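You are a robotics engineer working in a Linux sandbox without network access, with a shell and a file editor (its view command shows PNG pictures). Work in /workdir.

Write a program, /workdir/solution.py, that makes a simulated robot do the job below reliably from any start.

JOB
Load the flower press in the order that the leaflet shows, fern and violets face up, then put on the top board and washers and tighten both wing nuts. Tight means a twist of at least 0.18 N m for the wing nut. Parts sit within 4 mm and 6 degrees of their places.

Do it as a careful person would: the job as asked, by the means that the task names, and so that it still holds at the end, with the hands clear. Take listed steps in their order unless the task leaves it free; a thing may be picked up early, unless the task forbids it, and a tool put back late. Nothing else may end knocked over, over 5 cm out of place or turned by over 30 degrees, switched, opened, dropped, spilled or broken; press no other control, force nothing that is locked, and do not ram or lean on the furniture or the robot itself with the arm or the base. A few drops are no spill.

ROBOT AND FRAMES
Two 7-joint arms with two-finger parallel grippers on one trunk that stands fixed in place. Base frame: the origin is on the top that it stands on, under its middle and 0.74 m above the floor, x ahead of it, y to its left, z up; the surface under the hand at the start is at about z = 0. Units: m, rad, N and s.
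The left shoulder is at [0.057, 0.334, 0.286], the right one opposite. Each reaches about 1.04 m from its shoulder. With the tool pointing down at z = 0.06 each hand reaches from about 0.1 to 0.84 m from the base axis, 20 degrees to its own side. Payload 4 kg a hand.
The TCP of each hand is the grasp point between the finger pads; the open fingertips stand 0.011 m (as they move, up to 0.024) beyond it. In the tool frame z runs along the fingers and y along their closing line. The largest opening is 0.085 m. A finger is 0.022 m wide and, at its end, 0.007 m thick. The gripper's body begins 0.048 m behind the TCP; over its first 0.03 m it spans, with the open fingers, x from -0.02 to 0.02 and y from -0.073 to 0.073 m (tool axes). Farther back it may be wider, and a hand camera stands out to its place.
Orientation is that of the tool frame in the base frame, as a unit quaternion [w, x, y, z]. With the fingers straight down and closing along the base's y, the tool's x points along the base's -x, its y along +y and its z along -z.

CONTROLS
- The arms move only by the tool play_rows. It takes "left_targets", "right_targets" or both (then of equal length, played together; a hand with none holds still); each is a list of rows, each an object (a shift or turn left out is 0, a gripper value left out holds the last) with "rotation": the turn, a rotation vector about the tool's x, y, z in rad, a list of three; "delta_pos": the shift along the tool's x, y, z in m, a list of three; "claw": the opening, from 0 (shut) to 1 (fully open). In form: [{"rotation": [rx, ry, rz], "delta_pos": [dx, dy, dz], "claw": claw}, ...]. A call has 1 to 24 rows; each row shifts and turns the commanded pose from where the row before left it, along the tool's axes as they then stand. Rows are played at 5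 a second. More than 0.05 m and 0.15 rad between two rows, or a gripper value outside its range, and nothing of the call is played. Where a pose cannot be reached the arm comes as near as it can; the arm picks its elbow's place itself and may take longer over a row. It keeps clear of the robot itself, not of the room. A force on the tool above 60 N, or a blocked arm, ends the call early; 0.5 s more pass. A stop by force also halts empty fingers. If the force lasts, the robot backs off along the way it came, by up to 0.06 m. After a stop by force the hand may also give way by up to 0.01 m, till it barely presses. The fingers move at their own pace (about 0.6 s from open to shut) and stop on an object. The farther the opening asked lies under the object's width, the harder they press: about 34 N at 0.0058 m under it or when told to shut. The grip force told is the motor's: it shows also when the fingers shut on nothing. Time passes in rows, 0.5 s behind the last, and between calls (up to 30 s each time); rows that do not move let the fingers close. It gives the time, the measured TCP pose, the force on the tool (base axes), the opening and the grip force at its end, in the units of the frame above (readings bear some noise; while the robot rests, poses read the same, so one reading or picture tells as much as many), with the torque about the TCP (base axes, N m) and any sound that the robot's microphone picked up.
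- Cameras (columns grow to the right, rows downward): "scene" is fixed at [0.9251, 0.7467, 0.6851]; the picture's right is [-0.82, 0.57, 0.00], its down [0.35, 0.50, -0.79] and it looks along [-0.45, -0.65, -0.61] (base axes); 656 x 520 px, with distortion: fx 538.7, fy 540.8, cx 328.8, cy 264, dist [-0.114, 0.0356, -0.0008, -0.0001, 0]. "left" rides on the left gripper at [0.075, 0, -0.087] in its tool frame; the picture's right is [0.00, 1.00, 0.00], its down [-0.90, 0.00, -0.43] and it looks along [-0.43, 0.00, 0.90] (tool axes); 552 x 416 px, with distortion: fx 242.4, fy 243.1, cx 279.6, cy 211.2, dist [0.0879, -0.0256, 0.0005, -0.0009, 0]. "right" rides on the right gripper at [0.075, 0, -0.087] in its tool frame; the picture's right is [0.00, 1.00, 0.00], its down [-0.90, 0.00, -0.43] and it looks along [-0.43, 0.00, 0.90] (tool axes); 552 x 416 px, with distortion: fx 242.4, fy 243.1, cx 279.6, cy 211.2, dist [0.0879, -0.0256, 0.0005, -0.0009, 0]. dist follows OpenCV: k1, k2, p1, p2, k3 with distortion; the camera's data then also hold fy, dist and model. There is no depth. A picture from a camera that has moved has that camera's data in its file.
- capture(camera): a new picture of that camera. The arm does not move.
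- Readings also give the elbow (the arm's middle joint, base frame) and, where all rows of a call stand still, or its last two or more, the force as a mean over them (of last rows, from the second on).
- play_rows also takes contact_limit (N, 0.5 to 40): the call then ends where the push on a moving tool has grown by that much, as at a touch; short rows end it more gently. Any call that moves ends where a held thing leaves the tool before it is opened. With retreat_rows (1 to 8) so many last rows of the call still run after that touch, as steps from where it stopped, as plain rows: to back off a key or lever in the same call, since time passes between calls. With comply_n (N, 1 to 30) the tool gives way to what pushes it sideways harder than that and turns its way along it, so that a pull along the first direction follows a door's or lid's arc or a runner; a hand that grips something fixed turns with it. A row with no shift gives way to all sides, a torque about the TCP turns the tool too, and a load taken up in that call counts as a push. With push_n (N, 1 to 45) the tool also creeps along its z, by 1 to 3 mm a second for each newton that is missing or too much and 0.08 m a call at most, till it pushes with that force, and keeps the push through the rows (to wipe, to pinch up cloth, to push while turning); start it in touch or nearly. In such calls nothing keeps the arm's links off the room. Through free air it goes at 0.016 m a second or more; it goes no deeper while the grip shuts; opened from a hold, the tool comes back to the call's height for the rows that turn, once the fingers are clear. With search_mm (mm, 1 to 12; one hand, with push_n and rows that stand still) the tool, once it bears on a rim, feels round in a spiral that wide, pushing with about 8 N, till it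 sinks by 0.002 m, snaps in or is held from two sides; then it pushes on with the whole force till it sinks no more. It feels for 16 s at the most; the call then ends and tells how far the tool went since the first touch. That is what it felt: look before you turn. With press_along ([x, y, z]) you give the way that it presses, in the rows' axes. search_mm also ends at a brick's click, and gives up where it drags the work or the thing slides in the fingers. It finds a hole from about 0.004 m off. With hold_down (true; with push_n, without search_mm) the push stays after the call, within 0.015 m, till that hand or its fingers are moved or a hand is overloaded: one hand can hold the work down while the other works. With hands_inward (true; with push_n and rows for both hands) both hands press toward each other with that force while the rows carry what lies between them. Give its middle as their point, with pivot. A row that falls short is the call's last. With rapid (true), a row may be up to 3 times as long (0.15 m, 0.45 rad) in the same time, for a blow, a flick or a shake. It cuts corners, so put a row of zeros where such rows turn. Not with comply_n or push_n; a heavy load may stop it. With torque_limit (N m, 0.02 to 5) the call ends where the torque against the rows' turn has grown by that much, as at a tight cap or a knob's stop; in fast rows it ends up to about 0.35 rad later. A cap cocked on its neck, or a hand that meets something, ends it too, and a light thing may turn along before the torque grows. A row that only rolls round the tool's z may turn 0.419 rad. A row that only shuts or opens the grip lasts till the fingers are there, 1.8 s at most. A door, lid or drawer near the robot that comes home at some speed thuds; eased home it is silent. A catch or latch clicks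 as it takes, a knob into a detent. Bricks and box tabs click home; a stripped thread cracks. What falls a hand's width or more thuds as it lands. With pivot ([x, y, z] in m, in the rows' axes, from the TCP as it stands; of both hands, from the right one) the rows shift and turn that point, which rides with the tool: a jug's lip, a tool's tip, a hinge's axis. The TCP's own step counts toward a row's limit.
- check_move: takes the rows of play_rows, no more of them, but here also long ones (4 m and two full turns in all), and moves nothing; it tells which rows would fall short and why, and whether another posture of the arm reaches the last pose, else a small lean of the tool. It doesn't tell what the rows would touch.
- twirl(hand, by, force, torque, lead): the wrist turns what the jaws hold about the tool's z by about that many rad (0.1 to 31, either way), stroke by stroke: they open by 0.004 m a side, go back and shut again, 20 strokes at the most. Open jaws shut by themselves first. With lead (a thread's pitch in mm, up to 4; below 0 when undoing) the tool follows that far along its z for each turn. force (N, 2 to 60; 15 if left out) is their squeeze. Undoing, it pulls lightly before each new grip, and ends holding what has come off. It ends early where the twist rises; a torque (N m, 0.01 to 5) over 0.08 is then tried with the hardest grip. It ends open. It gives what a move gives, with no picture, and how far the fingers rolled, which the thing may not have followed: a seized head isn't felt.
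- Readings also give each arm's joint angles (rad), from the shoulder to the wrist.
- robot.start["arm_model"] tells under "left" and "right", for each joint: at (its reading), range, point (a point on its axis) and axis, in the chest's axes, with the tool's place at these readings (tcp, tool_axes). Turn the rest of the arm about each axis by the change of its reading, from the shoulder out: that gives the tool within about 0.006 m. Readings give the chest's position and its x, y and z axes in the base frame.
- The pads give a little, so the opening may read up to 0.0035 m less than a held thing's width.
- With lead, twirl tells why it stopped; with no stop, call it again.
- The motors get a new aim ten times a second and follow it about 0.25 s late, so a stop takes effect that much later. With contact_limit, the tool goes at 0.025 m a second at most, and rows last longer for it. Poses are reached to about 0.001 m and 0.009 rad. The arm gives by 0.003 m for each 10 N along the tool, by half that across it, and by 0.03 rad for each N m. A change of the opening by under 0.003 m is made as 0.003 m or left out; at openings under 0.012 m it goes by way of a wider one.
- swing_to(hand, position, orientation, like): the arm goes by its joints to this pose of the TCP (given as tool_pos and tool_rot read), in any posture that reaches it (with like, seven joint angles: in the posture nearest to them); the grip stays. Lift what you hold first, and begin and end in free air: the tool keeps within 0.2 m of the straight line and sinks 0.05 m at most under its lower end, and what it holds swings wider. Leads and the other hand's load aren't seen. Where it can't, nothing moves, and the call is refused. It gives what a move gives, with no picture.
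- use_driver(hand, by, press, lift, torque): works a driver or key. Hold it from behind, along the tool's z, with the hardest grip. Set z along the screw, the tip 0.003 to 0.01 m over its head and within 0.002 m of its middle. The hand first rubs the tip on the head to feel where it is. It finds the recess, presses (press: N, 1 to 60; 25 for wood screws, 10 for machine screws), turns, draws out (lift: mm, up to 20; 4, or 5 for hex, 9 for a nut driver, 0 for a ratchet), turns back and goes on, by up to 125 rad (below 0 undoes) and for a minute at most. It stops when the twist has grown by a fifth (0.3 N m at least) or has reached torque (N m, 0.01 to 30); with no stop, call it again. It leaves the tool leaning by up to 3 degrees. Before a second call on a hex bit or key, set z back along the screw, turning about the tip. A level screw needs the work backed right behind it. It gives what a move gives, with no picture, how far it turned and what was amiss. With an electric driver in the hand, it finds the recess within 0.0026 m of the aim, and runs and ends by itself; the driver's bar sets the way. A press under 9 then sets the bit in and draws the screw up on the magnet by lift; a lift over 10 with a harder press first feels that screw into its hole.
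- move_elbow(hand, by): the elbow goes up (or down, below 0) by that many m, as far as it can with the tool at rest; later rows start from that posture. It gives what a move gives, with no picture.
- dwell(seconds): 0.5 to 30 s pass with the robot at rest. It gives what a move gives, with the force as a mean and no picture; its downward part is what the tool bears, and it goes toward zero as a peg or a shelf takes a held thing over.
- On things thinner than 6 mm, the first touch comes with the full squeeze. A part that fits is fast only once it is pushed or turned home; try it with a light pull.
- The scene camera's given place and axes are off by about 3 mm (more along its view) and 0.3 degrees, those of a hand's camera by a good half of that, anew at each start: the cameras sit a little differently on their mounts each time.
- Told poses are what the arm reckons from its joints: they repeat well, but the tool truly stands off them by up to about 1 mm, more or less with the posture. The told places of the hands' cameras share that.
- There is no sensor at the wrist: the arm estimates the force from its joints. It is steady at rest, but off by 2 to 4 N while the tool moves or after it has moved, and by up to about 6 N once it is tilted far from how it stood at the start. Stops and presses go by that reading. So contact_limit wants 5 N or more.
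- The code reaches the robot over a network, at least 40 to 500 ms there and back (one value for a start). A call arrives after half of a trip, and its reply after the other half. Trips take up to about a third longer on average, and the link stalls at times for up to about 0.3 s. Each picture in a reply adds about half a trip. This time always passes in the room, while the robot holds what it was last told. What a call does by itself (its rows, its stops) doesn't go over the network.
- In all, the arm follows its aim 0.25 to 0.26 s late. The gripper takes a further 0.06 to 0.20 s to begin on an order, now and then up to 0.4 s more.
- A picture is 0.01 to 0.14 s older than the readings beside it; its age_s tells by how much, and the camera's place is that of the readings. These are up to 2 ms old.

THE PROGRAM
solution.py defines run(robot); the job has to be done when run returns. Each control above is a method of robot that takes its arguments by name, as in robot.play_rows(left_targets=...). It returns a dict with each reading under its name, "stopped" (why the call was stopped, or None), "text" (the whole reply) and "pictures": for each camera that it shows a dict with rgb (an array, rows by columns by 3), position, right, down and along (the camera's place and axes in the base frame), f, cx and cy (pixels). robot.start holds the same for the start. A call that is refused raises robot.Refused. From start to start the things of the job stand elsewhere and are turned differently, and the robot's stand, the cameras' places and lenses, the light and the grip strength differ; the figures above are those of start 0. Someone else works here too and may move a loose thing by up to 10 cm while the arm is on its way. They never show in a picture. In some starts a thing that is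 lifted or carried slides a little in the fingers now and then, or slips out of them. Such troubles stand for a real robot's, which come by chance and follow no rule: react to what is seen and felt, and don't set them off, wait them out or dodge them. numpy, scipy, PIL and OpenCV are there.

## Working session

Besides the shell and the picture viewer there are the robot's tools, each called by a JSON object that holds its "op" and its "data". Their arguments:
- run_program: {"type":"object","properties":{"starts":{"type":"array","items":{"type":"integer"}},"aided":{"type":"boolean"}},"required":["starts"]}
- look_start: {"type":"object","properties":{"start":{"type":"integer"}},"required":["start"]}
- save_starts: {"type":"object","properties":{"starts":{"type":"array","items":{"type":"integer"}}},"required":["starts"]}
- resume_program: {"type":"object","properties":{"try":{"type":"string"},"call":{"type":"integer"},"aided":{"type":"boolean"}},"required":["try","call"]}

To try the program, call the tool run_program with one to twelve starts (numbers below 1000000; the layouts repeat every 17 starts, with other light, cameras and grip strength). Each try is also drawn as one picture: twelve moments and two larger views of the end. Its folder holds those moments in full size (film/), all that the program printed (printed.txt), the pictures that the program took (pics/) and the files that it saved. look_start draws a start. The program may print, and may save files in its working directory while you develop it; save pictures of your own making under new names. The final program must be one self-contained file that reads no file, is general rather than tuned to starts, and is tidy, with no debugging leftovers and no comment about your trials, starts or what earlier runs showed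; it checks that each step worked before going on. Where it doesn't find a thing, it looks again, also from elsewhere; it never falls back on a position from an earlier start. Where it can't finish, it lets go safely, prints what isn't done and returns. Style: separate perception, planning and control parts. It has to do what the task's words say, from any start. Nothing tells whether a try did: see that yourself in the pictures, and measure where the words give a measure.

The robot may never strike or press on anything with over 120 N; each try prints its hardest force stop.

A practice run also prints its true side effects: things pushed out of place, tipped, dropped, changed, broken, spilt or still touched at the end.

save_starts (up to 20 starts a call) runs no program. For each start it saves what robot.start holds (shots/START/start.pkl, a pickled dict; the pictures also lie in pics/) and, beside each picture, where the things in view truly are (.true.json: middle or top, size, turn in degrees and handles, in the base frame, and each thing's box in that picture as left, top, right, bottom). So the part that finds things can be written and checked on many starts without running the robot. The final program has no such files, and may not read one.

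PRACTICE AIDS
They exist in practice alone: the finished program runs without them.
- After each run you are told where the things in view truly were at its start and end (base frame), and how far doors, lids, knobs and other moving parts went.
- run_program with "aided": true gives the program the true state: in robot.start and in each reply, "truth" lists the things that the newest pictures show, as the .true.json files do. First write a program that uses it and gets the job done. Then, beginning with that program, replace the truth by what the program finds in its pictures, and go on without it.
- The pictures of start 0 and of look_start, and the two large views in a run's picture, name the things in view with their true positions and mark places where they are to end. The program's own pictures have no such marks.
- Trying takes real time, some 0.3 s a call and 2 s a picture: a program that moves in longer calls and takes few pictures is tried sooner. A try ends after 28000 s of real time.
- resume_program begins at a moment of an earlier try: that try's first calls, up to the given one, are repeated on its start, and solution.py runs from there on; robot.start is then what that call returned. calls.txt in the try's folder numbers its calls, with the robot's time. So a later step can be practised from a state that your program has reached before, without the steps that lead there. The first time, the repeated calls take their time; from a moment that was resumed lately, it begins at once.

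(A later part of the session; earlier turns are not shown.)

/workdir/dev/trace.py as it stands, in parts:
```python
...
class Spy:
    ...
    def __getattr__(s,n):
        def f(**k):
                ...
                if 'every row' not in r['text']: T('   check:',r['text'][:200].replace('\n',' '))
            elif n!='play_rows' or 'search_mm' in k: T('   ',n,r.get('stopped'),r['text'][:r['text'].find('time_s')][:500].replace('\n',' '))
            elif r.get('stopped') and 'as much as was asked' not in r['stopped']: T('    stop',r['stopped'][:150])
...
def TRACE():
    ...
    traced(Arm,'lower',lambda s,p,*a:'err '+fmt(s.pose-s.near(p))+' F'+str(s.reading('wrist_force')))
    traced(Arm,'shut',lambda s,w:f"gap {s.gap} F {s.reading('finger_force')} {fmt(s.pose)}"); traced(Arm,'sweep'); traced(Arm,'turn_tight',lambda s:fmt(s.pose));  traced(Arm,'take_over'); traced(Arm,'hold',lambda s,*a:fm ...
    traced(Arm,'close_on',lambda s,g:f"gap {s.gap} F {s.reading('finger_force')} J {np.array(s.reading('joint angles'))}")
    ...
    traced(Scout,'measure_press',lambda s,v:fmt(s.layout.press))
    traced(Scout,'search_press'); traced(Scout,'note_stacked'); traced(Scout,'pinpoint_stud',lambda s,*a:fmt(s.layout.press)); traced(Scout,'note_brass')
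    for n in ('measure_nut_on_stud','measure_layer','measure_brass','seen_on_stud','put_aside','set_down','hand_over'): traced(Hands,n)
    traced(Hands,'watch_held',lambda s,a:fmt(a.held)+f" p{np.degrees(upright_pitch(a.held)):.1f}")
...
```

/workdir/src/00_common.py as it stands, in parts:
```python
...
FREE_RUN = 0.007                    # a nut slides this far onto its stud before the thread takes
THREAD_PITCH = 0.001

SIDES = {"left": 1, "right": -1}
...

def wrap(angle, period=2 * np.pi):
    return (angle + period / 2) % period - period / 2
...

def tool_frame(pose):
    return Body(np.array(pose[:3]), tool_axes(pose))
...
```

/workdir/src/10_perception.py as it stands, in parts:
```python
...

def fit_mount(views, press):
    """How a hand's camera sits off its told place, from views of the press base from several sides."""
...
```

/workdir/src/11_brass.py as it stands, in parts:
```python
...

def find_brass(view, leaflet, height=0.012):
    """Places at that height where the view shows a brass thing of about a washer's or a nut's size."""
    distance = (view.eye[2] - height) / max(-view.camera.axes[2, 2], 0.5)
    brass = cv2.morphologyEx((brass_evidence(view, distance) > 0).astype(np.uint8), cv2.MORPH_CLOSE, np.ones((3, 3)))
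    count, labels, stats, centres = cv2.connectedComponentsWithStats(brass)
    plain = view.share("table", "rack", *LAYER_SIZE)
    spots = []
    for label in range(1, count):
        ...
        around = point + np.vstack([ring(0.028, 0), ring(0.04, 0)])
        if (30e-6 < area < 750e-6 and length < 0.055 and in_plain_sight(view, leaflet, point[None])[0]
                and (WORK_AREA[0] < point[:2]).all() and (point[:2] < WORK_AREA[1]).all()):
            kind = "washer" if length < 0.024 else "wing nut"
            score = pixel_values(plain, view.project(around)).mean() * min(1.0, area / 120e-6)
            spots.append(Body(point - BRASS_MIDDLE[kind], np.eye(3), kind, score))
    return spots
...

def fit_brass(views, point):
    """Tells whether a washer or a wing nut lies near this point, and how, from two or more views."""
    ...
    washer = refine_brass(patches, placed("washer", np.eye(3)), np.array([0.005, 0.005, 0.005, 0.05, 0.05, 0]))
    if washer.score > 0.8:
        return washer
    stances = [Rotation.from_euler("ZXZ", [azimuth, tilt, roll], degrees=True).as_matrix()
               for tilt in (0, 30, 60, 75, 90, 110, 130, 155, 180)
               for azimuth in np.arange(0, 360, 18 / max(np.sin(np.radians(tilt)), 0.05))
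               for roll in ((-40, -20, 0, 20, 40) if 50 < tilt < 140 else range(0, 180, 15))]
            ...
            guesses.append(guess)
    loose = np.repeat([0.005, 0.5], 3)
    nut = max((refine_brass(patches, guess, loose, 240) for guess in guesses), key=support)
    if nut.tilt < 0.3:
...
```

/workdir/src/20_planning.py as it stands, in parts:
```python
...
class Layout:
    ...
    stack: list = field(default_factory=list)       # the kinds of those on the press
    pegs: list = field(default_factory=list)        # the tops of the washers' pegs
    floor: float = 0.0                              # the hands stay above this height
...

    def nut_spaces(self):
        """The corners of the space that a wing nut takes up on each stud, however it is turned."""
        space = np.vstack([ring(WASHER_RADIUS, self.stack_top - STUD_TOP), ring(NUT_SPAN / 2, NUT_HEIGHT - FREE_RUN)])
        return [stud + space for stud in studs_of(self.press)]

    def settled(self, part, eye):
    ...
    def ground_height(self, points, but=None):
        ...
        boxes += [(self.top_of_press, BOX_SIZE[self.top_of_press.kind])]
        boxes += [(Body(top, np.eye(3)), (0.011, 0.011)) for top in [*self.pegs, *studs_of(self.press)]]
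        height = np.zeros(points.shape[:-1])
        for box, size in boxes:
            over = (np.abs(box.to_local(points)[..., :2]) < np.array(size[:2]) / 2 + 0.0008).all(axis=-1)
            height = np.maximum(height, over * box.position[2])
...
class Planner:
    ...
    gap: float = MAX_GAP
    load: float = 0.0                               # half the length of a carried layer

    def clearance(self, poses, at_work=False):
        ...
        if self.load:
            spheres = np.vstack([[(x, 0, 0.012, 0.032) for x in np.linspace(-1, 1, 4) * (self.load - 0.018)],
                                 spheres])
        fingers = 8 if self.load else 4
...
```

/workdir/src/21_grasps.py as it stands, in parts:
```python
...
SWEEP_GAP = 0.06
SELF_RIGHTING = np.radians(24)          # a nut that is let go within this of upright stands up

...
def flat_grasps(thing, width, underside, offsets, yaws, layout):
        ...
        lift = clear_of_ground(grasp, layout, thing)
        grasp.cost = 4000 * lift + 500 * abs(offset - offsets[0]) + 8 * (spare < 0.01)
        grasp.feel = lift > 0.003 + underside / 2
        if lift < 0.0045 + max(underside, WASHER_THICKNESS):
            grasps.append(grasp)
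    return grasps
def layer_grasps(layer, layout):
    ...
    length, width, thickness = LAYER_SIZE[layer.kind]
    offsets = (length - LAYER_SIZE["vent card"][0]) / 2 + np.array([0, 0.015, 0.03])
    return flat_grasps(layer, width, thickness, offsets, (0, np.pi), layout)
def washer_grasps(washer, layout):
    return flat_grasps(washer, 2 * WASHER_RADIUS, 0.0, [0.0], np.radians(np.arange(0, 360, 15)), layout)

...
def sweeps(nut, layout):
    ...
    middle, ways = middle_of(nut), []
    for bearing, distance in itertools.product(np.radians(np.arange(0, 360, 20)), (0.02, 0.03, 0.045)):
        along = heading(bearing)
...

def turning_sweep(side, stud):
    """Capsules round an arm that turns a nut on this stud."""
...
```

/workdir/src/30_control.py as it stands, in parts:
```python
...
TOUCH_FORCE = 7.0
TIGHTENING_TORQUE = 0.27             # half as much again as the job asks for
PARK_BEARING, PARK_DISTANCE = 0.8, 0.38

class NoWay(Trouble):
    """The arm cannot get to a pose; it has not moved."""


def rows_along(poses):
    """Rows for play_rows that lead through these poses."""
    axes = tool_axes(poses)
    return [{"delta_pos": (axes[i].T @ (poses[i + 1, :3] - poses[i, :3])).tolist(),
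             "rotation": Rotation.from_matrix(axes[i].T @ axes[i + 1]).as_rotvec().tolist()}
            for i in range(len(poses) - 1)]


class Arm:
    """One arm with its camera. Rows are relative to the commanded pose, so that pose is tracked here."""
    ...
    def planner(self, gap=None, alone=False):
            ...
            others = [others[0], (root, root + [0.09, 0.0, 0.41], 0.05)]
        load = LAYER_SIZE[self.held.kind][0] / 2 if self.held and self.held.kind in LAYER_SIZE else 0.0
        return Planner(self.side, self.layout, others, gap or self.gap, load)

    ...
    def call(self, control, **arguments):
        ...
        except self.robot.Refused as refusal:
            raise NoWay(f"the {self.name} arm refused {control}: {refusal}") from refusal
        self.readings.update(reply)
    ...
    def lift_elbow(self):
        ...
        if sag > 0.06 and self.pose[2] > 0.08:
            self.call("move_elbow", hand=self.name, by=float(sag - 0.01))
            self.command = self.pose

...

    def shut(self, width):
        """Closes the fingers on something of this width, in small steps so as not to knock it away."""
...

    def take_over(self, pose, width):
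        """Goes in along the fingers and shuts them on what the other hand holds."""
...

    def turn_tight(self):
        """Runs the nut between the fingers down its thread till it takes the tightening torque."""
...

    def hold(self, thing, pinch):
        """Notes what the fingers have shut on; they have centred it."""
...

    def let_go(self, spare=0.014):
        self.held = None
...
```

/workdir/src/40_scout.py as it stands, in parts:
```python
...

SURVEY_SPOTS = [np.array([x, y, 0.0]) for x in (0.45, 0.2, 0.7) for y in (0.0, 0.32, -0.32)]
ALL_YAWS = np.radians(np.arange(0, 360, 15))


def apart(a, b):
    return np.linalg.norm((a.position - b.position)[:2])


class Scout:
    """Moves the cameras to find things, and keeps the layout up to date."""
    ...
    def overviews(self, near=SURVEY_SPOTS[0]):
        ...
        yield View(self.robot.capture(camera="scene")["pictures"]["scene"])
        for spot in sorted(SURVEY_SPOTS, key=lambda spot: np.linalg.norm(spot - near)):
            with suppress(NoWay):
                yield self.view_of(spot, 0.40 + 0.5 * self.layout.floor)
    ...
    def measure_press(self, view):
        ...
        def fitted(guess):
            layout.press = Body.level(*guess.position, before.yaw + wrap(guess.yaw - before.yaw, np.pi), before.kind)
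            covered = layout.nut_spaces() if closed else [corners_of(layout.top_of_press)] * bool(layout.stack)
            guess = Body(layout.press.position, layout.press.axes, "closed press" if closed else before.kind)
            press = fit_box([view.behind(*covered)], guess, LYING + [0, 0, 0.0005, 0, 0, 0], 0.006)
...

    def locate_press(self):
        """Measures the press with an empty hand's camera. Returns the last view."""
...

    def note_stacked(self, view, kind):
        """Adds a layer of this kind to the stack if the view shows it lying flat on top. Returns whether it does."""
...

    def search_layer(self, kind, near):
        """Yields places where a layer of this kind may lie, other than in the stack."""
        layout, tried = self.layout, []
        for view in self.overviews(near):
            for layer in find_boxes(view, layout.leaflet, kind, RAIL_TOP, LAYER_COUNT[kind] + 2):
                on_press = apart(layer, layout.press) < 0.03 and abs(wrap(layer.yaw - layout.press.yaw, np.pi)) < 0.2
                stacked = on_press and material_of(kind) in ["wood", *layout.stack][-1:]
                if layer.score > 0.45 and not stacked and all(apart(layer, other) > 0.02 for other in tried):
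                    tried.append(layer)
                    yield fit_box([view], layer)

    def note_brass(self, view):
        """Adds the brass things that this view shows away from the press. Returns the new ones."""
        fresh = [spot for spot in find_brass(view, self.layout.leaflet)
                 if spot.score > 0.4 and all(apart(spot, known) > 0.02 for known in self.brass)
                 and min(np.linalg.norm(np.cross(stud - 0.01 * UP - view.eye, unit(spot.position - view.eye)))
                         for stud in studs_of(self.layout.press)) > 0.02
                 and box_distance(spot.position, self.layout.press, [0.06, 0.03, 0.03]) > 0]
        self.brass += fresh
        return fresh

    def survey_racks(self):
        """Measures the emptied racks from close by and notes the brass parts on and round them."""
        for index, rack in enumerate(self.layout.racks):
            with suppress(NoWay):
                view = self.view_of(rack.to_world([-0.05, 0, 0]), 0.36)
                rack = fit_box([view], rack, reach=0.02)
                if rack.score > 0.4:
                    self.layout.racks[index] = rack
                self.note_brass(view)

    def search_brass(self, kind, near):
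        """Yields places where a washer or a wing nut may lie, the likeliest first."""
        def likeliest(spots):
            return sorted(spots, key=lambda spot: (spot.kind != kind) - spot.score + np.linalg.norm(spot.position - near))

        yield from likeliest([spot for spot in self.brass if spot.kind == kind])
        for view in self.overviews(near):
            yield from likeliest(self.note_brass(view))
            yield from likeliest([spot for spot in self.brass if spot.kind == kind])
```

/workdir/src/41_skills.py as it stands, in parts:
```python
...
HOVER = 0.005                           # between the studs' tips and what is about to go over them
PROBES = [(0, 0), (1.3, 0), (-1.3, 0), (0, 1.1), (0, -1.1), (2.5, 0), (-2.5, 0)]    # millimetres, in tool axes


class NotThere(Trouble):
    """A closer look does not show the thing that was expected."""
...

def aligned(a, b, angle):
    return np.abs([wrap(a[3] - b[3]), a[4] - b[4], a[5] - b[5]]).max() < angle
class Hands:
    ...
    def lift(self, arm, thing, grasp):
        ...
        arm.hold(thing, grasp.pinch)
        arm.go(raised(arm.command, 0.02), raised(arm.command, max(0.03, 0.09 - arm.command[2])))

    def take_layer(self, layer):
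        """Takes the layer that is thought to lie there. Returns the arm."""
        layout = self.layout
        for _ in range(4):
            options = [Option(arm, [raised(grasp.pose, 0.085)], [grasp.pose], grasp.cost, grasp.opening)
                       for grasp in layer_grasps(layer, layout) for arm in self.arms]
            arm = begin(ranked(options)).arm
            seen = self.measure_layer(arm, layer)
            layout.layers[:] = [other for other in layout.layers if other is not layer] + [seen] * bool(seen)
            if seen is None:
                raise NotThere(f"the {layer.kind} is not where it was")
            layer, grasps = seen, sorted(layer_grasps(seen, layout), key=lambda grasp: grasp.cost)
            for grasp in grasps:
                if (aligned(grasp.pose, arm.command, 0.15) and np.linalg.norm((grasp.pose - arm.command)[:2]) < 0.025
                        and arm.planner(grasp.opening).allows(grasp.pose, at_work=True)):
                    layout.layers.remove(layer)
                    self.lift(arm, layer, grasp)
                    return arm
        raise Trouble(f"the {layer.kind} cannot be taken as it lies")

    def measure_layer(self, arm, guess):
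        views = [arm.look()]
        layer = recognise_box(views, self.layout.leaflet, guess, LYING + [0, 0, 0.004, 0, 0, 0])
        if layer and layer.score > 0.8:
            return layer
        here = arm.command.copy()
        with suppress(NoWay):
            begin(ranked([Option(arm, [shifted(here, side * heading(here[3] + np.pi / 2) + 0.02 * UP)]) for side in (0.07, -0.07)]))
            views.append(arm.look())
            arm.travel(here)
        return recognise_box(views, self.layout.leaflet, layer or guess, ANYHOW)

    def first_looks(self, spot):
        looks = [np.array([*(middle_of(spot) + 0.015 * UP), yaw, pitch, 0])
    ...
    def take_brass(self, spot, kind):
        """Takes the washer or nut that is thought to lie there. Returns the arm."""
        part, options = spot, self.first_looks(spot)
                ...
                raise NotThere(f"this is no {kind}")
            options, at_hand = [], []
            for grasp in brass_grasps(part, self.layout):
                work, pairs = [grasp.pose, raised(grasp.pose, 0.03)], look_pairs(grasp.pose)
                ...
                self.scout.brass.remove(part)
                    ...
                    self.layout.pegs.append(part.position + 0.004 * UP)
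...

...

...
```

```bash
cd /workdir && cp -r src src_bak1 && python3 - <<'EOF'
exec(open('/workdir/dev/ed.py').read())

# ---------- common
sub(C,'''def wrap(angle''','''class NoWay(Trouble):
    """An arm cannot get to a pose; it has not moved."""


class NotThere(Trouble):
    """A closer look does not show the thing that was expected."""


class BadGrip(Trouble):
    """A held thing does not sit in the fingers as it should."""


def wrap(angle''')
sub(C,'''def tool_frame(pose):''','''def apart(a, b):
    return np.linalg.norm((a.position - b.position)[:2])


def tool_frame(pose):''')
sub(C,'THREAD_PITCH = 0.001\n','')
sub(SC,'''def apart(a, b):
    return np.linalg.norm((a.position - b.position)[:2])


''','')
between(CT,'class NoWay(Trouble):','def rows_along','')
between(SK,'class NotThere(Trouble):','def aligned','')

# ---------- perception
sub(P,'''def fit_mount(views, press):''','''def shows_its_print(view, layer):
    """Whether a blotter has the dark fern or violets on its upper face."""
    points = layer.to_world([(x, y, 0) for x in np.linspace(-0.06, 0.06, 40) for y in np.linspace(-0.018, 0.018, 12)])
    brightness = pixel_values(view.tones[..., 2], view.project(points[view.sees(points)]))
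    return np.percentile(brightness, 85) - np.percentile(brightness, 5) > 0.25


def find_fallen(views, leaflet, guess):
    """A layer near guess that may lie at any height and slope, from two views; None if they show none."""
    half = np.array(LAYER_SIZE[guess.kind][:2]) / 2
    grid = np.array([(x, y) for x in np.arange(-0.114, 0.115, 0.006) for y in np.arange(-0.042, 0.043, 0.004)])
    excess = (np.abs(grid) - half).max(axis=1)
    within, around = (excess < -0.001) & (excess > -0.012), (excess > 0.001) & (excess < 0.012)
    points = np.column_stack([grid, np.zeros(len(grid))])[within | around]
    weights = (within / within.sum() - around / around.sum())[within | around]
    shares = [np.where(view.hidden, np.float32(0.4), view.share(material_of(guess.kind))) for view in views]

    def support(layer):
        seen = [pixel_values(share, view.project(layer.to_world(points))) for view, share in zip(views, shares)]
        return np.mean(seen, axis=0) @ weights - apart(layer, guess)

    def improved(start):
        change, _ = climb(lambda c: support(start.moved(c[:3], c[3:])), np.zeros(6), np.repeat([0.008, 0.12], 3), 400)
        return start.moved(change[:3], change[3:])

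    starts = [box.moved(np.zeros(3), [0, slope, 0]) for top in (0.004, 0.018, 0.035, 0.05, 0.068)
              for box in find_boxes(views[0], leaflet, guess.kind, top, 3) if apart(box, guess) < 0.15
              for slope in (-0.3, 0, 0.3)]
    rough = max(map(improved, sorted([guess, *starts], key=support)[-4:]), key=support)
    layer = fit_box(views, improved(rough), ANYHOW, 0.006)
    if layer.tilt < 0.035:
        layer.axes = turn_z(layer.yaw)
    return layer if layer.score > 0.45 and has_its_colour(views[0], layer) else None


def fit_mount(views, press):''')

sub(B,'''def find_brass(view, leaflet, height=0.012):
    """Places at that height where the view shows a brass thing of about a washer's or a nut's size."""
    distance = (view.eye[2] - height) / max(-view.camera.axes[2, 2], 0.5)
    brass = cv2.morphologyEx((brass_evidence(view, distance) > 0).astype(np.uint8), cv2.MORPH_CLOSE, np.ones((3, 3)))
    count, labels, stats, centres = cv2.connectedComponentsWithStats(brass)
    plain = view.share("table", "rack", *LAYER_SIZE)
''','''class Lead(Body):
    """A spot of brass in one picture; its kind and its height are only guesses."""


def find_brass(view, leaflet, height, grounds):
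    """Leads at that height, of about a washer's or a nut's size, that lie on these materials."""
    distance = (view.eye[2] - height) / max(-view.camera.axes[2, 2], 0.5)
    brass = ((brass_evidence(view, distance) > 0) & (view.hidden == 0)).astype(np.uint8)
    brass = cv2.morphologyEx(brass, cv2.MORPH_CLOSE, np.ones((3, 3)))
    count, labels, stats, centres = cv2.connectedComponentsWithStats(brass)
    plain = view.share(*grounds)
''')
sub(B,'''        if (30e-6 < area < 750e-6 and length < 0.055 and in_plain_sight(view, leaflet, point[None])[0]
                and (WORK_AREA[0] < point[:2]).all() and (point[:2] < WORK_AREA[1]).all()):
''','''        if 30e-6 < area < 750e-6 and length < 0.055 and in_plain_sight(view, leaflet, point[None])[0]:
''')
sub(B,'spots.append(Body(point','spots.append(Lead(point')
sub(B,'''def fit_brass(views, point):''','''def stud_in_bore(view, nut):
    """Whether grey steel shows in the mouth of a nut's bore."""
    mouth = nut.to_world(np.vstack([ring(radius, HUB_HEIGHT) for radius in (0.0008, 0.0015, 0.0022)]))
    return np.percentile(pixel_values(view.tones[..., 1], view.project(mouth)), 25) < 0.5


def fit_brass(views, point):''')
sub(B,'''    if washer.score > 0.8:
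        return washer
''','''    if washer.score > 0.8:
        return washer
    loose = np.repeat([0.005, 0.5], 3)
    washer = refine_brass(patches, washer, loose * [1, 1, 1, 1, 1, 0])
''')
sub(B,'''    loose = np.repeat([0.005, 0.5], 3)
    nut = max''','''    nut = max''')

# ---------- planning
sub(PL,'''    pegs: list =''','''    fitted: list = field(default_factory=list)      # (kind, end) of the brass parts on the studs
    pegs: list =''')
sub(PL,'''    def nut_spaces(self):
        """The corners of the space that a wing nut takes up on each stud, however it is turned."""
        space = np.vstack([ring(WASHER_RADIUS, self.stack_top - STUD_TOP), ring(NUT_SPAN / 2, NUT_HEIGHT - FREE_RUN)])
        return [stud + space for stud in studs_of(self.press)]
''','''    def free_ends(self, kind):
        return [end for end in (0, 1) if (kind, end) not in self.fitted]

    def note_if_seated(self, thing):
        """Notes a thing that has been found in its place on the press. Returns whether it is there."""
        if thing.kind in LAYER_SIZE:
            offsets = thing.seen_from(self.seat(thing.kind, self.stack_top))
            seated = np.abs(offsets.position).max() < 0.005 and abs(offsets.axes[0, 0]) > np.cos(0.06)
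            self.stack += [thing.kind] * int(seated)
            return seated
        ends = [end for end in (0, 1) if thing.tilt < 0.3 and apart(thing, self.seat(thing.kind, 0.0, end)) < 0.005]
        self.fitted += [(thing.kind, end) for end in ends]
        return bool(ends)

    def space_of(self, kind, end):
        """The corners of the space that a washer or a wing nut takes up on a stud, however it is turned."""
        foot = ring(WASHER_RADIUS + 0.001, self.stack_top - STUD_TOP + WASHER_THICKNESS / 2)
        wings = [ring(NUT_SPAN / 2 + 0.001, height - FREE_RUN) for height in (NUT_HEIGHT, 0.005)]
        return studs_of(self.press)[end] + np.vstack([foot, *wings * (kind == "wing nut")])

    def fitted_spaces(self):
        return [self.space_of(kind, end) for kind, end in self.fitted]

    def overhang(self, point):
        """How far a point lies outside the part of the table that the racks and the press mark out."""
        corners = np.vstack([corners_of(box) for box in (*self.racks, self.press)])[:, :2].astype(np.float32)
        return -cv2.pointPolygonTest(cv2.convexHull(corners), tuple(point[:2]), True)
''')
sub(PL,'''        boxes += [(Body(top, np.eye(3)), (0.011, 0.011)) for top in [*self.pegs, *studs_of(self.press)]]
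''','''        boxes += [(Body(top, np.eye(3)), (0.011, 0.011)) for top in [*self.pegs, *studs_of(self.press)]]
        boxes += [(Body.level(*space.mean(axis=0)[:2], space[:, 2].max(), 0), np.ptp(space, axis=0))
                  for space in self.fitted_spaces()]
''')
sub(PL,'''    load: float = 0.0                               # half the length of a carried layer''',
'''    load: Body = None                               # a carried layer, in tool axes''')
sub(PL,'''            spheres = np.vstack([[(x, 0, 0.012, 0.032) for x in np.linspace(-1, 1, 4) * (self.load - 0.018)],
                                 spheres])''','''            along = np.linspace(-1, 1, 4) * (LAYER_SIZE[self.load.kind][0] / 2 - 0.018) + self.load.position[0]
            spheres = np.vstack([[(x, 0, 0.012, 0.032) for x in along], spheres])''')
sub(CT,'''        load = LAYER_SIZE[self.held.kind][0] / 2 if self.held and self.held.kind in LAYER_SIZE else 0.0
''','''        load = self.held if self.held and self.held.kind in LAYER_SIZE else None
''')

# ---------- grasps
sub(GR,'''        grasp.cost = 4000 * lift + 500 * abs(offset - offsets[0]) + 8 * (spare < 0.01)
        grasp.feel = lift > 0.003 + underside / 2
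        if lift < 0.0045 + max(underside, WASHER_THICKNESS):
''','''        grasp.feel = lift > 0.0015 + underside / 2
        grasp.cost = 4000 * lift + 500 * abs(offset - offsets[0]) + 60 * grasp.feel + 8 * ((spare < 0.01) != grasp.feel)
        if lift < 0.0055 + max(underside, WASHER_THICKNESS):
''')
sub(GR,'np.array([0, 0.015, 0.03])','np.arange(0, 0.07, 0.015)')
sub(GR,'(0.02, 0.03, 0.045)):','(0.02, 0.03, 0.045, 0.08)):')
sub(GR,'''def turning_sweep(side, stud):''','''def nut_strokes(nut, seat, side):
    """(cost, first pose, poses of a stroke) for turning a nut on its stud, with the pads on both sides of its hub."""
    hub = [*nut.position[:2], seat + 0.0045 + fingertip_depth(2 * HUB_RADIUS)]
    strokes = []
    for last in ALL_YAWS:
        stroke = [np.array([*hub, last + angle, 0, 0]) for angle in np.linspace(np.pi, -FEELING_TURN, 8)]
        off_centre = abs(reference_posture(side, stroke[3][None])[4][0] % (2 * np.pi) - np.pi)
        if off_centre < 1.0:
            strokes.append((40 * off_centre, np.array([*hub, last + (nut.yaw - last) % np.pi, 0, 0]), stroke))
    return strokes


def turning_sweep(side, stud):''')
sub(GR,'SELF_RIGHTING =','''NUT_GAP = NUT_SPAN + 0.012              # at this opening the fingers go round a nut without touching it
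FEELING_TURN = 0.6                      # how far the hand turns on to feel whether a nut is tight
ALL_YAWS = np.radians(np.arange(0, 360, 15))
SELF_RIGHTING =''')
sub(SC,'ALL_YAWS = np.radians(np.arange(0, 360, 15))\n','')
sub(GR,"[0.0], np.radians(np.arange(0, 360, 15)), layout)","[0.0], ALL_YAWS, layout)")

# ---------- control
sub(CT,'TIGHTENING_TORQUE = 0.27             # half as much again as the job asks for','''TIGHTENING_TORQUE = 0.35             # twice what the job asks for, as the reading is rough
LEAST_TWIST = 0.22                   # what a nut has to bear at rest to count as tight
MOST_STROKES = 24''')
sub(CT,'''            raise NoWay(f"the {self.name} arm refused {control}: {refusal}") from refusal''','''            raise Trouble(f"the {self.name} arm refused {control}: {refusal}") from refusal''')
sub(CT,'''            self.call("move_elbow", hand=self.name, by=float(sag - 0.01))
''','''            with suppress(Trouble if self.held is None else ()):
                self.call("move_elbow", hand=self.name, by=float(sag - 0.01))
''') if False else None
between(CT,'    def shut(self, width):','    def take_over','''    def shut(self, width, **options):
        """Closes the fingers on something of this width, in small steps so as not to knock it away."""
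        gaps = np.arange(min(self.gap - 0.003, width + 0.005), width - 0.005, -0.0031)
        self.play([{}] * 3 * bool(options) + [{"claw": gap / MAX_GAP} for gap in gaps] + [{"claw": 0.0}], **options)
        self.play([{}, {}])

    def straddle(self, grasp):
        """Goes down to a grasp from just above it, with open fingers."""
        self.go(raised(grasp.pose, 0.022), gap=grasp.opening)
        self.settle(raised(grasp.pose, 0.022))
        if self.lower(raised(grasp.pose, 0.003 * grasp.feel)) > 0.003:
            self.rise(0.05)
            raise Trouble("the fingers met something")

    def close_on(self, grasp):
        """Takes hold. For a thin thing on level ground, the fingertips slide on that ground as they shut."""
        self.straddle(grasp)
        if grasp.feel:
            self.lower(raised(grasp.pose, -0.009), step=0.0015)
            self.shut(grasp.width, push_n=TOUCH_FORCE)
            self.command = self.pose
        else:
            self.shut(grasp.width)
        if abs(self.gap - grasp.width) > 0.004:
            self.set_gap(grasp.opening)
            self.rise(0.05)
            raise Trouble("the fingers did not shut on it squarely")

''')
between(CT,'    def turn_tight(self):','    def hold(self','''    def spin(self, angle, gap=None, step=0.4, **options):
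        """Sets the fingers, then turns them clockwise about their axis. Returns why that was stopped, or None."""
        count = int(np.ceil(abs(angle) / step))
        rows = [{"claw": gap / MAX_GAP}] if gap is not None else []
        stopped = self.play(rows + [{"rotation": [0.0, 0.0, angle / count]}] * count, **options)["stopped"]
        self.command[3] -= angle / 2 if stopped else angle
        if stopped:
            self.command = self.pose
        return stopped

    def twist(self):
        """The torque on the hand about the vertical, as a mean of some readings at rest."""
        return np.mean([self.call("dwell", seconds=0.5)[f"{self.name}_wrist_torque"][2] for _ in range(3)])

    def feels_tight(self):
        """Eases off a nut and turns against it slowly. Returns whether it bears the twist that is asked for."""
        self.spin(-0.2)
        slack = self.twist()
        resisted = self.spin(0.2 + FEELING_TURN, step=0.05, torque_limit=TIGHTENING_TORQUE)
        return bool(resisted) and self.twist() - slack > LEAST_TWIST

    def turn_tight(self, first_stroke):
        """Turns the nut between the fingers by half turns, pushing its wings, till it is tight."""
        last_yaw = self.command[3] - first_stroke
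        for _ in range(MOST_STROKES):
            if self.command[3] < last_yaw + 0.1 and self.spin(-np.pi, NUT_GAP):
                raise Trouble("the hand cannot turn back round the wing nut")
            resisted = self.spin(self.command[3] - last_yaw, 0.0, torque_limit=TIGHTENING_TORQUE)
            if self.gap < HUB_RADIUS:
                raise NotThere("there is no wing nut between the fingers")
            if (resisted or self.gap > 2 * HUB_RADIUS + 0.0015) and self.feels_tight():
                return
        raise Trouble("the wing nut does not get tight")

''')
sub(CT,'''    def let_go(self, spare=0.014):''','''    def note_miss(self):
        """The held part has come down on a stud's tip, which tells how far from the camera it really is."""
        part = self.held.carried_by(self.frame)
        ray = middle_of(part) - self.frame.to_world(CAMERA_OFFSET)
        part.position = part.position + ray / ray[2] * np.clip(STUD_TOP - 0.0005 - part.position[2], -0.005, 0.005)
        self.held = part.seen_from(self.frame)

    def let_go(self, spare=0.014):''')

# ---------- scout
sub(SC,'''        for spot in sorted(SURVEY_SPOTS, key=lambda spot: np.linalg.norm(spot - near)):
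''','''        near = near * [1, 1, 0]
        others = [spot for spot in SURVEY_SPOTS if np.linalg.norm(spot - near) > 0.1]
        for spot in [near, *sorted(others, key=lambda spot: np.linalg.norm(spot - near))]:
''')
sub(SC,'''            covered = layout.nut_spaces() if closed else [corners_of(layout.top_of_press)] * bool(layout.stack)
''','''            covered = ([layout.space_of("wing nut", end) for end in (0, 1)] if closed
                       else [corners_of(layout.top_of_press)] * bool(layout.stack))
''')
between(SC,'    def locate_press(self):','    def note_stacked','''    def view_press(self):
        press = self.layout.press
        return begin(ranked([Option(arm, [press_lookout(press, press.yaw + turned)], gap=0.07)
                             for arm in self.arms for turned in (0, np.pi)])).arm.look()

    def locate_press(self):
        """Measures the press with an empty hand's camera. Returns the last view."""
        for _ in range(4):
            before, view = self.layout.press, self.view_press()
            if self.measure_press(view):
                return view
            if self.layout.press is before:
                self.search_press()
        raise Trouble("the press is not to be seen from close by")

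''')
between(SC,'    def search_layer(self','    def survey_racks','''    def search_layer(self, kind, near):
        """Yields places where a layer of this kind may lie, other than the known ones."""
        layout = self.layout
        tried = [layer for layer in layout.layers if layer.kind == kind]
        for view in self.overviews(near):
            found = [box for top in (0.01, 0.045) for box in find_boxes(view, layout.leaflet, kind, top, 5)]
            for layer in sorted(found, key=lambda layer: -layer.score):
                offsets = [np.cross(other.position - view.eye, unit(layer.position - view.eye)) for other in tried]
                if (layer.score > 0.45 and layout.overhang(layer.position) < STRAYING
                        and all(np.linalg.norm(offset) > 0.02 for offset in offsets)):
                    tried.append(layer)
                    yield layer

    def examine_layer(self, guess):
        """Measures a layer that may lie anyhow, from two places."""
        options = []
        for yaw in guess.yaw + ALL_YAWS[::3]:
            middle, aside = viewpoint(guess.position + 0.05 * heading(yaw), 0.28, yaw, 0.2), heading(yaw + np.pi / 2)
            options += [Option(arm, [shifted(middle, side * aside) for side in (0.05, -0.05)], gap=MAX_GAP)
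                        for arm in self.arms]
        option = begin(ranked(options))
        views = [option.arm.look()]
        option.arm.travel(option.free[1])
        layer = find_fallen(views + [option.arm.look()], self.layout.leaflet, guess)
        if layer is None:
            raise NotThere(f"no {guess.kind} lies where one was expected")
        return layer

    def brass_spots(self, view, height=0.012):
        """Leads to the loose brass parts that a view shows on the table, on the racks and on the top board."""
        layout, board = self.layout, self.layout.top_of_press
        grounds = ("table", "rack", *LAYER_SIZE)
        view = view.behind(*layout.fitted_spaces())
        spots = [spot for spot in find_brass(view.behind(corners_of(board)), layout.leaflet, height, grounds)
                 if layout.overhang(spot.position) < STRAYING * (spot.score > 0.65) + 0.01]
        if view.tool:
            spots += [spot for spot in find_brass(view, layout.leaflet, layout.stack_top + 0.005, (*grounds, "wood"))
                      if box_distance(spot.position, board, [0.1, 0.032, 0.02]) < 0]
        return spots

    def note_brass(self, view, dismissed=()):
        """Adds what this view shows to the leads, but for places that are known or have been looked at."""
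        self.brass += [spot for spot in self.brass_spots(view)
                       if spot.score > 0.4 and all(apart(spot, known) > 0.02 for known in [*self.brass, *dismissed])]

''')
between(SC,'    def search_brass(self',None,'''    def search_brass(self, kind, near):
        """Yields places where a washer or a wing nut may lie: those on the press first, then the likeliest."""
        def rank(spot):
            on_press = spot.position[2] > BASE_SIZE[2]
            return (spot.kind != kind) - 2 * on_press - spot.score + np.linalg.norm(spot.position - near)

        tried = []
        for view in itertools.chain([None], self.overviews(near)):
            if view:
                self.note_brass(view, tried)
            for spot in sorted(self.brass, key=rank):
                if spot in self.brass and spot not in tried and (spot.kind == kind or isinstance(spot, Lead)):
                    tried.append(spot)
                    yield spot
''')
sub(SC,'class Scout:','class Scout:') 
sub(SC,'SURVEY_SPOTS = [','STRAYING = 0.11                         # how far beyond the racks a lost thing is looked for\nSURVEY_SPOTS = [')

# ---------- skills
sub(SK,'PROBES = [(0, 0), (1.3, 0), (-1.3, 0), (0, 1.1), (0, -1.1), (2.5, 0), (-2.5, 0)]    # millimetres, in tool axes',
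 'PROBES = [(0, 0), (0, 0), (1.3, 0), (-1.3, 0), (0, 1.1), (0, -1.1), (2.5, 0), (-2.5, 0)]    # mm, in tool axes')
sub(SK,'max(0.03, 0.09 - arm.command[2])','max(0.05, TRAVEL_HEIGHT - arm.command[2])')
between(SK,'    def take_layer(self, layer):','    def first_looks','''    def take_layer(self, layer):
        """Takes the layer that is thought to lie there. Returns the arm, or None if the layer is on the stack."""
        layout, examined = self.layout, False
        plain = layer in layout.layers
        for _ in range(5):
            layout.layers[:] = [other for other in layout.layers if other is not layer]
            if not plain and not examined:
                layer, examined = self.scout.examine_layer(layer), True
                if layout.note_if_seated(layer):
                    return None
            options = [Option(arm, [raised(grasp.pose, 0.085)], [grasp.pose], grasp.cost, grasp.opening)
                       for grasp in layer_grasps(layer, layout) for arm in self.arms]
            arm = begin(ranked(options)).arm
            view = arm.look()
            seen = recognise_box([view], layout.leaflet, layer, LYING + [0, 0, 0.004, 0, 0, 0])
            if examined and seen is None:
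                raise NotThere(f"the {layer.kind} is not where it was")
            layer, plain = seen or layer, seen and seen.score > 0.8
            if not (plain or examined):
                continue
            if layer.kind in ("fern blotter", "violet blotter") and not shows_its_print(view, layer):
                raise Trouble(f"the {layer.kind} lies face down")
            for grasp in sorted(layer_grasps(layer, layout), key=lambda grasp: grasp.cost)[:6]:
                if (aligned(grasp.pose, arm.command, 0.15) and np.linalg.norm((grasp.pose - arm.command)[:2]) < 0.025
                        and arm.planner(grasp.opening).allows(grasp.pose, at_work=True)):
                    self.lift(arm, layer, grasp)
                    return arm
        raise Trouble(f"the {layer.kind} cannot be taken as it lies")

''')
sub(SK,'''grasp.cost)[:6]:''','''grasp.cost):''')
sub(SK,'''        """Takes the washer or nut that is thought to lie there. Returns the arm."""''','''        """Takes the washer or nut that is thought to lie there. Returns the arm, or None if it is on a stud."""''')
sub(SK,'''            options, at_hand = [], []
''','''            if self.layout.note_if_seated(part):
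                self.scout.brass.remove(part)
                return None
            options, at_hand = [], []
''')
sub(SK,'''                if kind == "washer" and part.position[2] > RACK_SIZE[2] + 0.004:''','''                if kind == "washer" and abs(part.position[2] - PEG_COLLAR) < 0.004:''')
sub(SK,'''        spots = [spot for spot in find_brass(views[0], self.layout.leaflet, expected[2])
                 if spot.score > 0.2 and apart(spot, guess) < 0.13 and all(apart(spot, other) > 0.012 for other in known)]
''','''        spots = [spot for spot in self.scout.brass_spots(views[0], min(expected[2], BASE_SIZE[2]))
                 if spot.score > 0.2 and apart(spot, guess) < 0.13 and all(apart(spot, part) > 0.012 for part in known)]
''')
sub(SK,'''            views.append(arm.look())
            part = self.layout.settled''','''            views = [view.behind(*self.layout.fitted_spaces()) for view in (views[0], arm.look())]
            part = self.layout.settled''')
sub(SK,'''            washers = [corners_of(self.layout.seat("washer", self.layout.stack_top, end)) for end in (0, 1)]
            thing = follow_brass(view.behind(*washers * (before.kind == "wing nut")), guess)
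''','''            thing = follow_brass(view.behind(*self.layout.fitted_spaces()), guess)
''') if False else None
between(SK,'    def thread_on(self','    def release_height','''    def thread_on(self, arm, final_height, end, turned):
        """Lowers what the hand holds over the studs, aiming anew and feeling round if it misses, and lets go."""
        is_brass = end is not None
        for attempt, probe in enumerate(PROBES):
            arm.go(self.pose_over(arm, STUD_TOP + HOVER, end, turned))
            self.watch_held(arm)
            aside = arm.frame.axes @ [*probe, 0] / 1000
            arm.settle(shifted(self.pose_over(arm, STUD_TOP + HOVER, end, turned), aside))
            goal = shifted(self.pose_over(arm, final_height, end, turned), aside)
            if arm.lower(goal, step=0.003) > 0.002 and is_brass and arm.lower(goal, step=0.003) > 0.005 and attempt > 1:
                arm.feel_round()
            short = arm.pose[2] - goal[2]
            if self.has_gone_on(arm, short):
                arm.let_go()
                arm.go(raised(arm.command, 0.03), raised(arm.command, TRAVEL_HEIGHT - arm.command[2]))
                return
            if is_brass and short > 0.003:
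                arm.note_miss()
            arm.rise(0.016 if short < 0.005 else HOVER)
        raise Trouble(f"the {arm.held.kind} does not go over the studs")

    def has_gone_on(self, arm, short):
        """Whether the held thing is over the studs, now that the hand is this much short of its goal."""
        if arm.held.kind in LAYER_SIZE:
            return short < 0.005
        view, slide = self.watch_held(arm)
        if arm.held.kind == "washer":
            return slide < 0.004 and short < 0.005
        return slide < 0.004 and (short < 0.002 or short < 0.007 and stud_in_bore(view, arm.held.carried_by(view.tool)))

''')
sub(SK,'''    def hold_press(self, holder, end):
        """Holds the press by its top board, at the far end from this stud."""''','''    def steady_press(self, holder, end):
        """Sets the fingers close on both sides of the top board, at the far end from this stud, so it cannot turn."""''')
sub(SK,'''                holder.close_on(grasp)
''','''                holder.straddle(grasp)
                holder.set_gap(grasp.width + 0.005)
''')
between(SK,'    def grip_nut_on_stud',None,'''    def tighten_nut(self, worker, end):
        nut = self.measure_nut_on_stud(worker, end)
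        strokes = nut_strokes(nut, self.layout.stack_top + WASHER_THICKNESS, worker.side)
        option = begin(ranked([Option(worker, [raised(first, 0.04)], stroke, cost, NUT_GAP, first)
                               for cost, first, stroke in strokes], together=True), together=True)
        worker.straddle(Grasp(option.detail, 2 * HUB_RADIUS, NUT_GAP))
        worker.turn_tight(option.detail[3] - option.work[-1][3] - FEELING_TURN)
        worker.let_go()
        worker.rise(0.06)
''')

# ---------- job
between(JB,'    def take(self, places','    def recover(self):','''    def busy_arm(self):
        return min(self.arms, key=lambda arm: arm.parked)

    def take(self, places, take_at):
        for place in places:
            with suppress(NotThere, NoWay):
                return take_at(place)
        raise Trouble("the next part is nowhere to be seen or out of reach")

    def load_layer(self, again, kind):
        layout, scout, busy = self.layout, self.scout, self.busy_arm()
        known = sorted((layer for layer in layout.layers if layer.kind == kind),
                       key=lambda layer: np.linalg.norm(layer.position - shoulder(busy.side)))
        others = scout.search_layer(kind, busy.command[:3])
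        lost = again and len(known) + layout.stack.count(kind) < LAYER_COUNT[kind]
        if again and scout.note_stacked(scout.view_press() if lost else scout.locate_press(), kind):
            return
        places = itertools.chain(others, known) if lost else itertools.chain(known, others)
        arm = self.take(places, self.hands.take_layer)
        if arm:
            self.hands.place_layer(arm)
            if not scout.note_stacked(arm.look(), kind):
                raise Trouble(f"the {kind} does not lie flat on the stack")

    def take_upright(self, kind, near):
        """Takes a washer, or a wing nut so that it can be held upright. Returns the arm, or None if it is on a stud."""
        hands = self.hands
        for _ in range(4):
            arm = self.take(self.scout.search_brass(kind, near), lambda spot: hands.take_brass(spot, kind))
            if arm and kind == "wing nut" and by_its_foot(arm.held):
                arm = hands.hand_over(arm)
            if arm is None or kind == "washer" or abs(upright_pitch(arm.held)) < 0.4:
                return arm
            hands.put_aside(arm)
            near = self.scout.brass[-1].position
        raise Trouble("the wing nut does not stand up")

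    def put_on_stud(self, again, kind):
        layout, hands, near = self.layout, self.hands, self.busy_arm().command[:3]
        if again:
            view = self.scout.locate_press()
            landed = [(kind, end) for end in layout.free_ends(kind) if hands.seen_on_stud([view], kind, end)]
            layout.fitted += landed
            if landed:
                return
            self.scout.note_brass(view)
        arm = self.take_upright(kind, near)
        if arm:
            studs = studs_of(layout.press)
            end = min(layout.free_ends(kind), key=lambda end: np.linalg.norm(studs[end] - shoulder(arm.side)))
            hands.place_brass(arm, end)
            if not hands.seen_on_stud([arm.look()], kind, end):
                raise Trouble(f"the {kind} is not on its stud")
            layout.fitted.append((kind, end))

    def tighten(self, again, end):
        layout, hands = self.layout, self.hands
        if again and not hands.seen_on_stud([self.scout.locate_press()], "wing nut", end):
            layout.fitted[:] = [fitted for fitted in layout.fitted if fitted != ("wing nut", end)]
            self.put_on_both("wing nut")
        studs = studs_of(layout.press)
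        worker = max(self.arms, key=lambda arm: (studs[end] - studs[1 - end]) @ unit(shoulder(arm.side) - studs[end]))
        hands.steady_press(worker.other, end)
        hands.tighten_nut(worker, end)
        nut = hands.measure_nut_on_stud(worker, end)
        worker.park()
        worker.other.let_go()
        worker.other.rise(0.08)
        if nut.position[2] > layout.stack_top + WASHER_THICKNESS + 0.004:
            raise Trouble("the wing nut has stuck above its washer")

''')
between(JB,'    def put_on_both','    def leave','''    def put_on_both(self, kind):
        while self.layout.free_ends(kind):
            self.persist(self.put_on_stud, kind)

    def tighten_both(self):
        for end in (0, 1):
            self.persist(self.tighten, end)

''')
sub(TR,"'measure_layer',","'has_gone_on',")
sub(TR,"traced(Scout,'search_press');","traced(Scout,'search_press'); traced(Scout,'examine_layer'); traced(None,'find_fallen'); traced(None,'stud_in_bore'); traced(Arm,'note_miss',lambda s:fmt(s.held)); traced(Arm,'twist'); traced(Arm,'spin',lambda s,*a:f\"{fmt(s.pose)} gap {s.gap} Tz {s.reading('wrist_torque')[2]} F {s.reading('wrist_force')} j7 {s.reading('joint angles')[6]}\"); traced(Scout,'brass_spots');")
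sub(TR,"traced(Scout,'note_brass')","")
sub(TR,"""traced(Arm,'shut',lambda s,w:""","""traced(Arm,'shut',lambda s,w,**k:""")
sub(TR,"traced(Arm,'turn_tight',lambda s:","traced(Arm,'turn_tight',lambda s,*a:")
sub(TR,"""elif n!='play_rows' or 'search_mm' in k:""","""elif n=='dwell': pass
            elif n!='play_rows' or 'search_mm' in k:""")
EOF
dev/build.sh dev/trace.py && python3 dev/lint.py | head -30
```

```text
2517 solution.py
undefined set()
unused set()
unknown attrs set()
long lines 15
```

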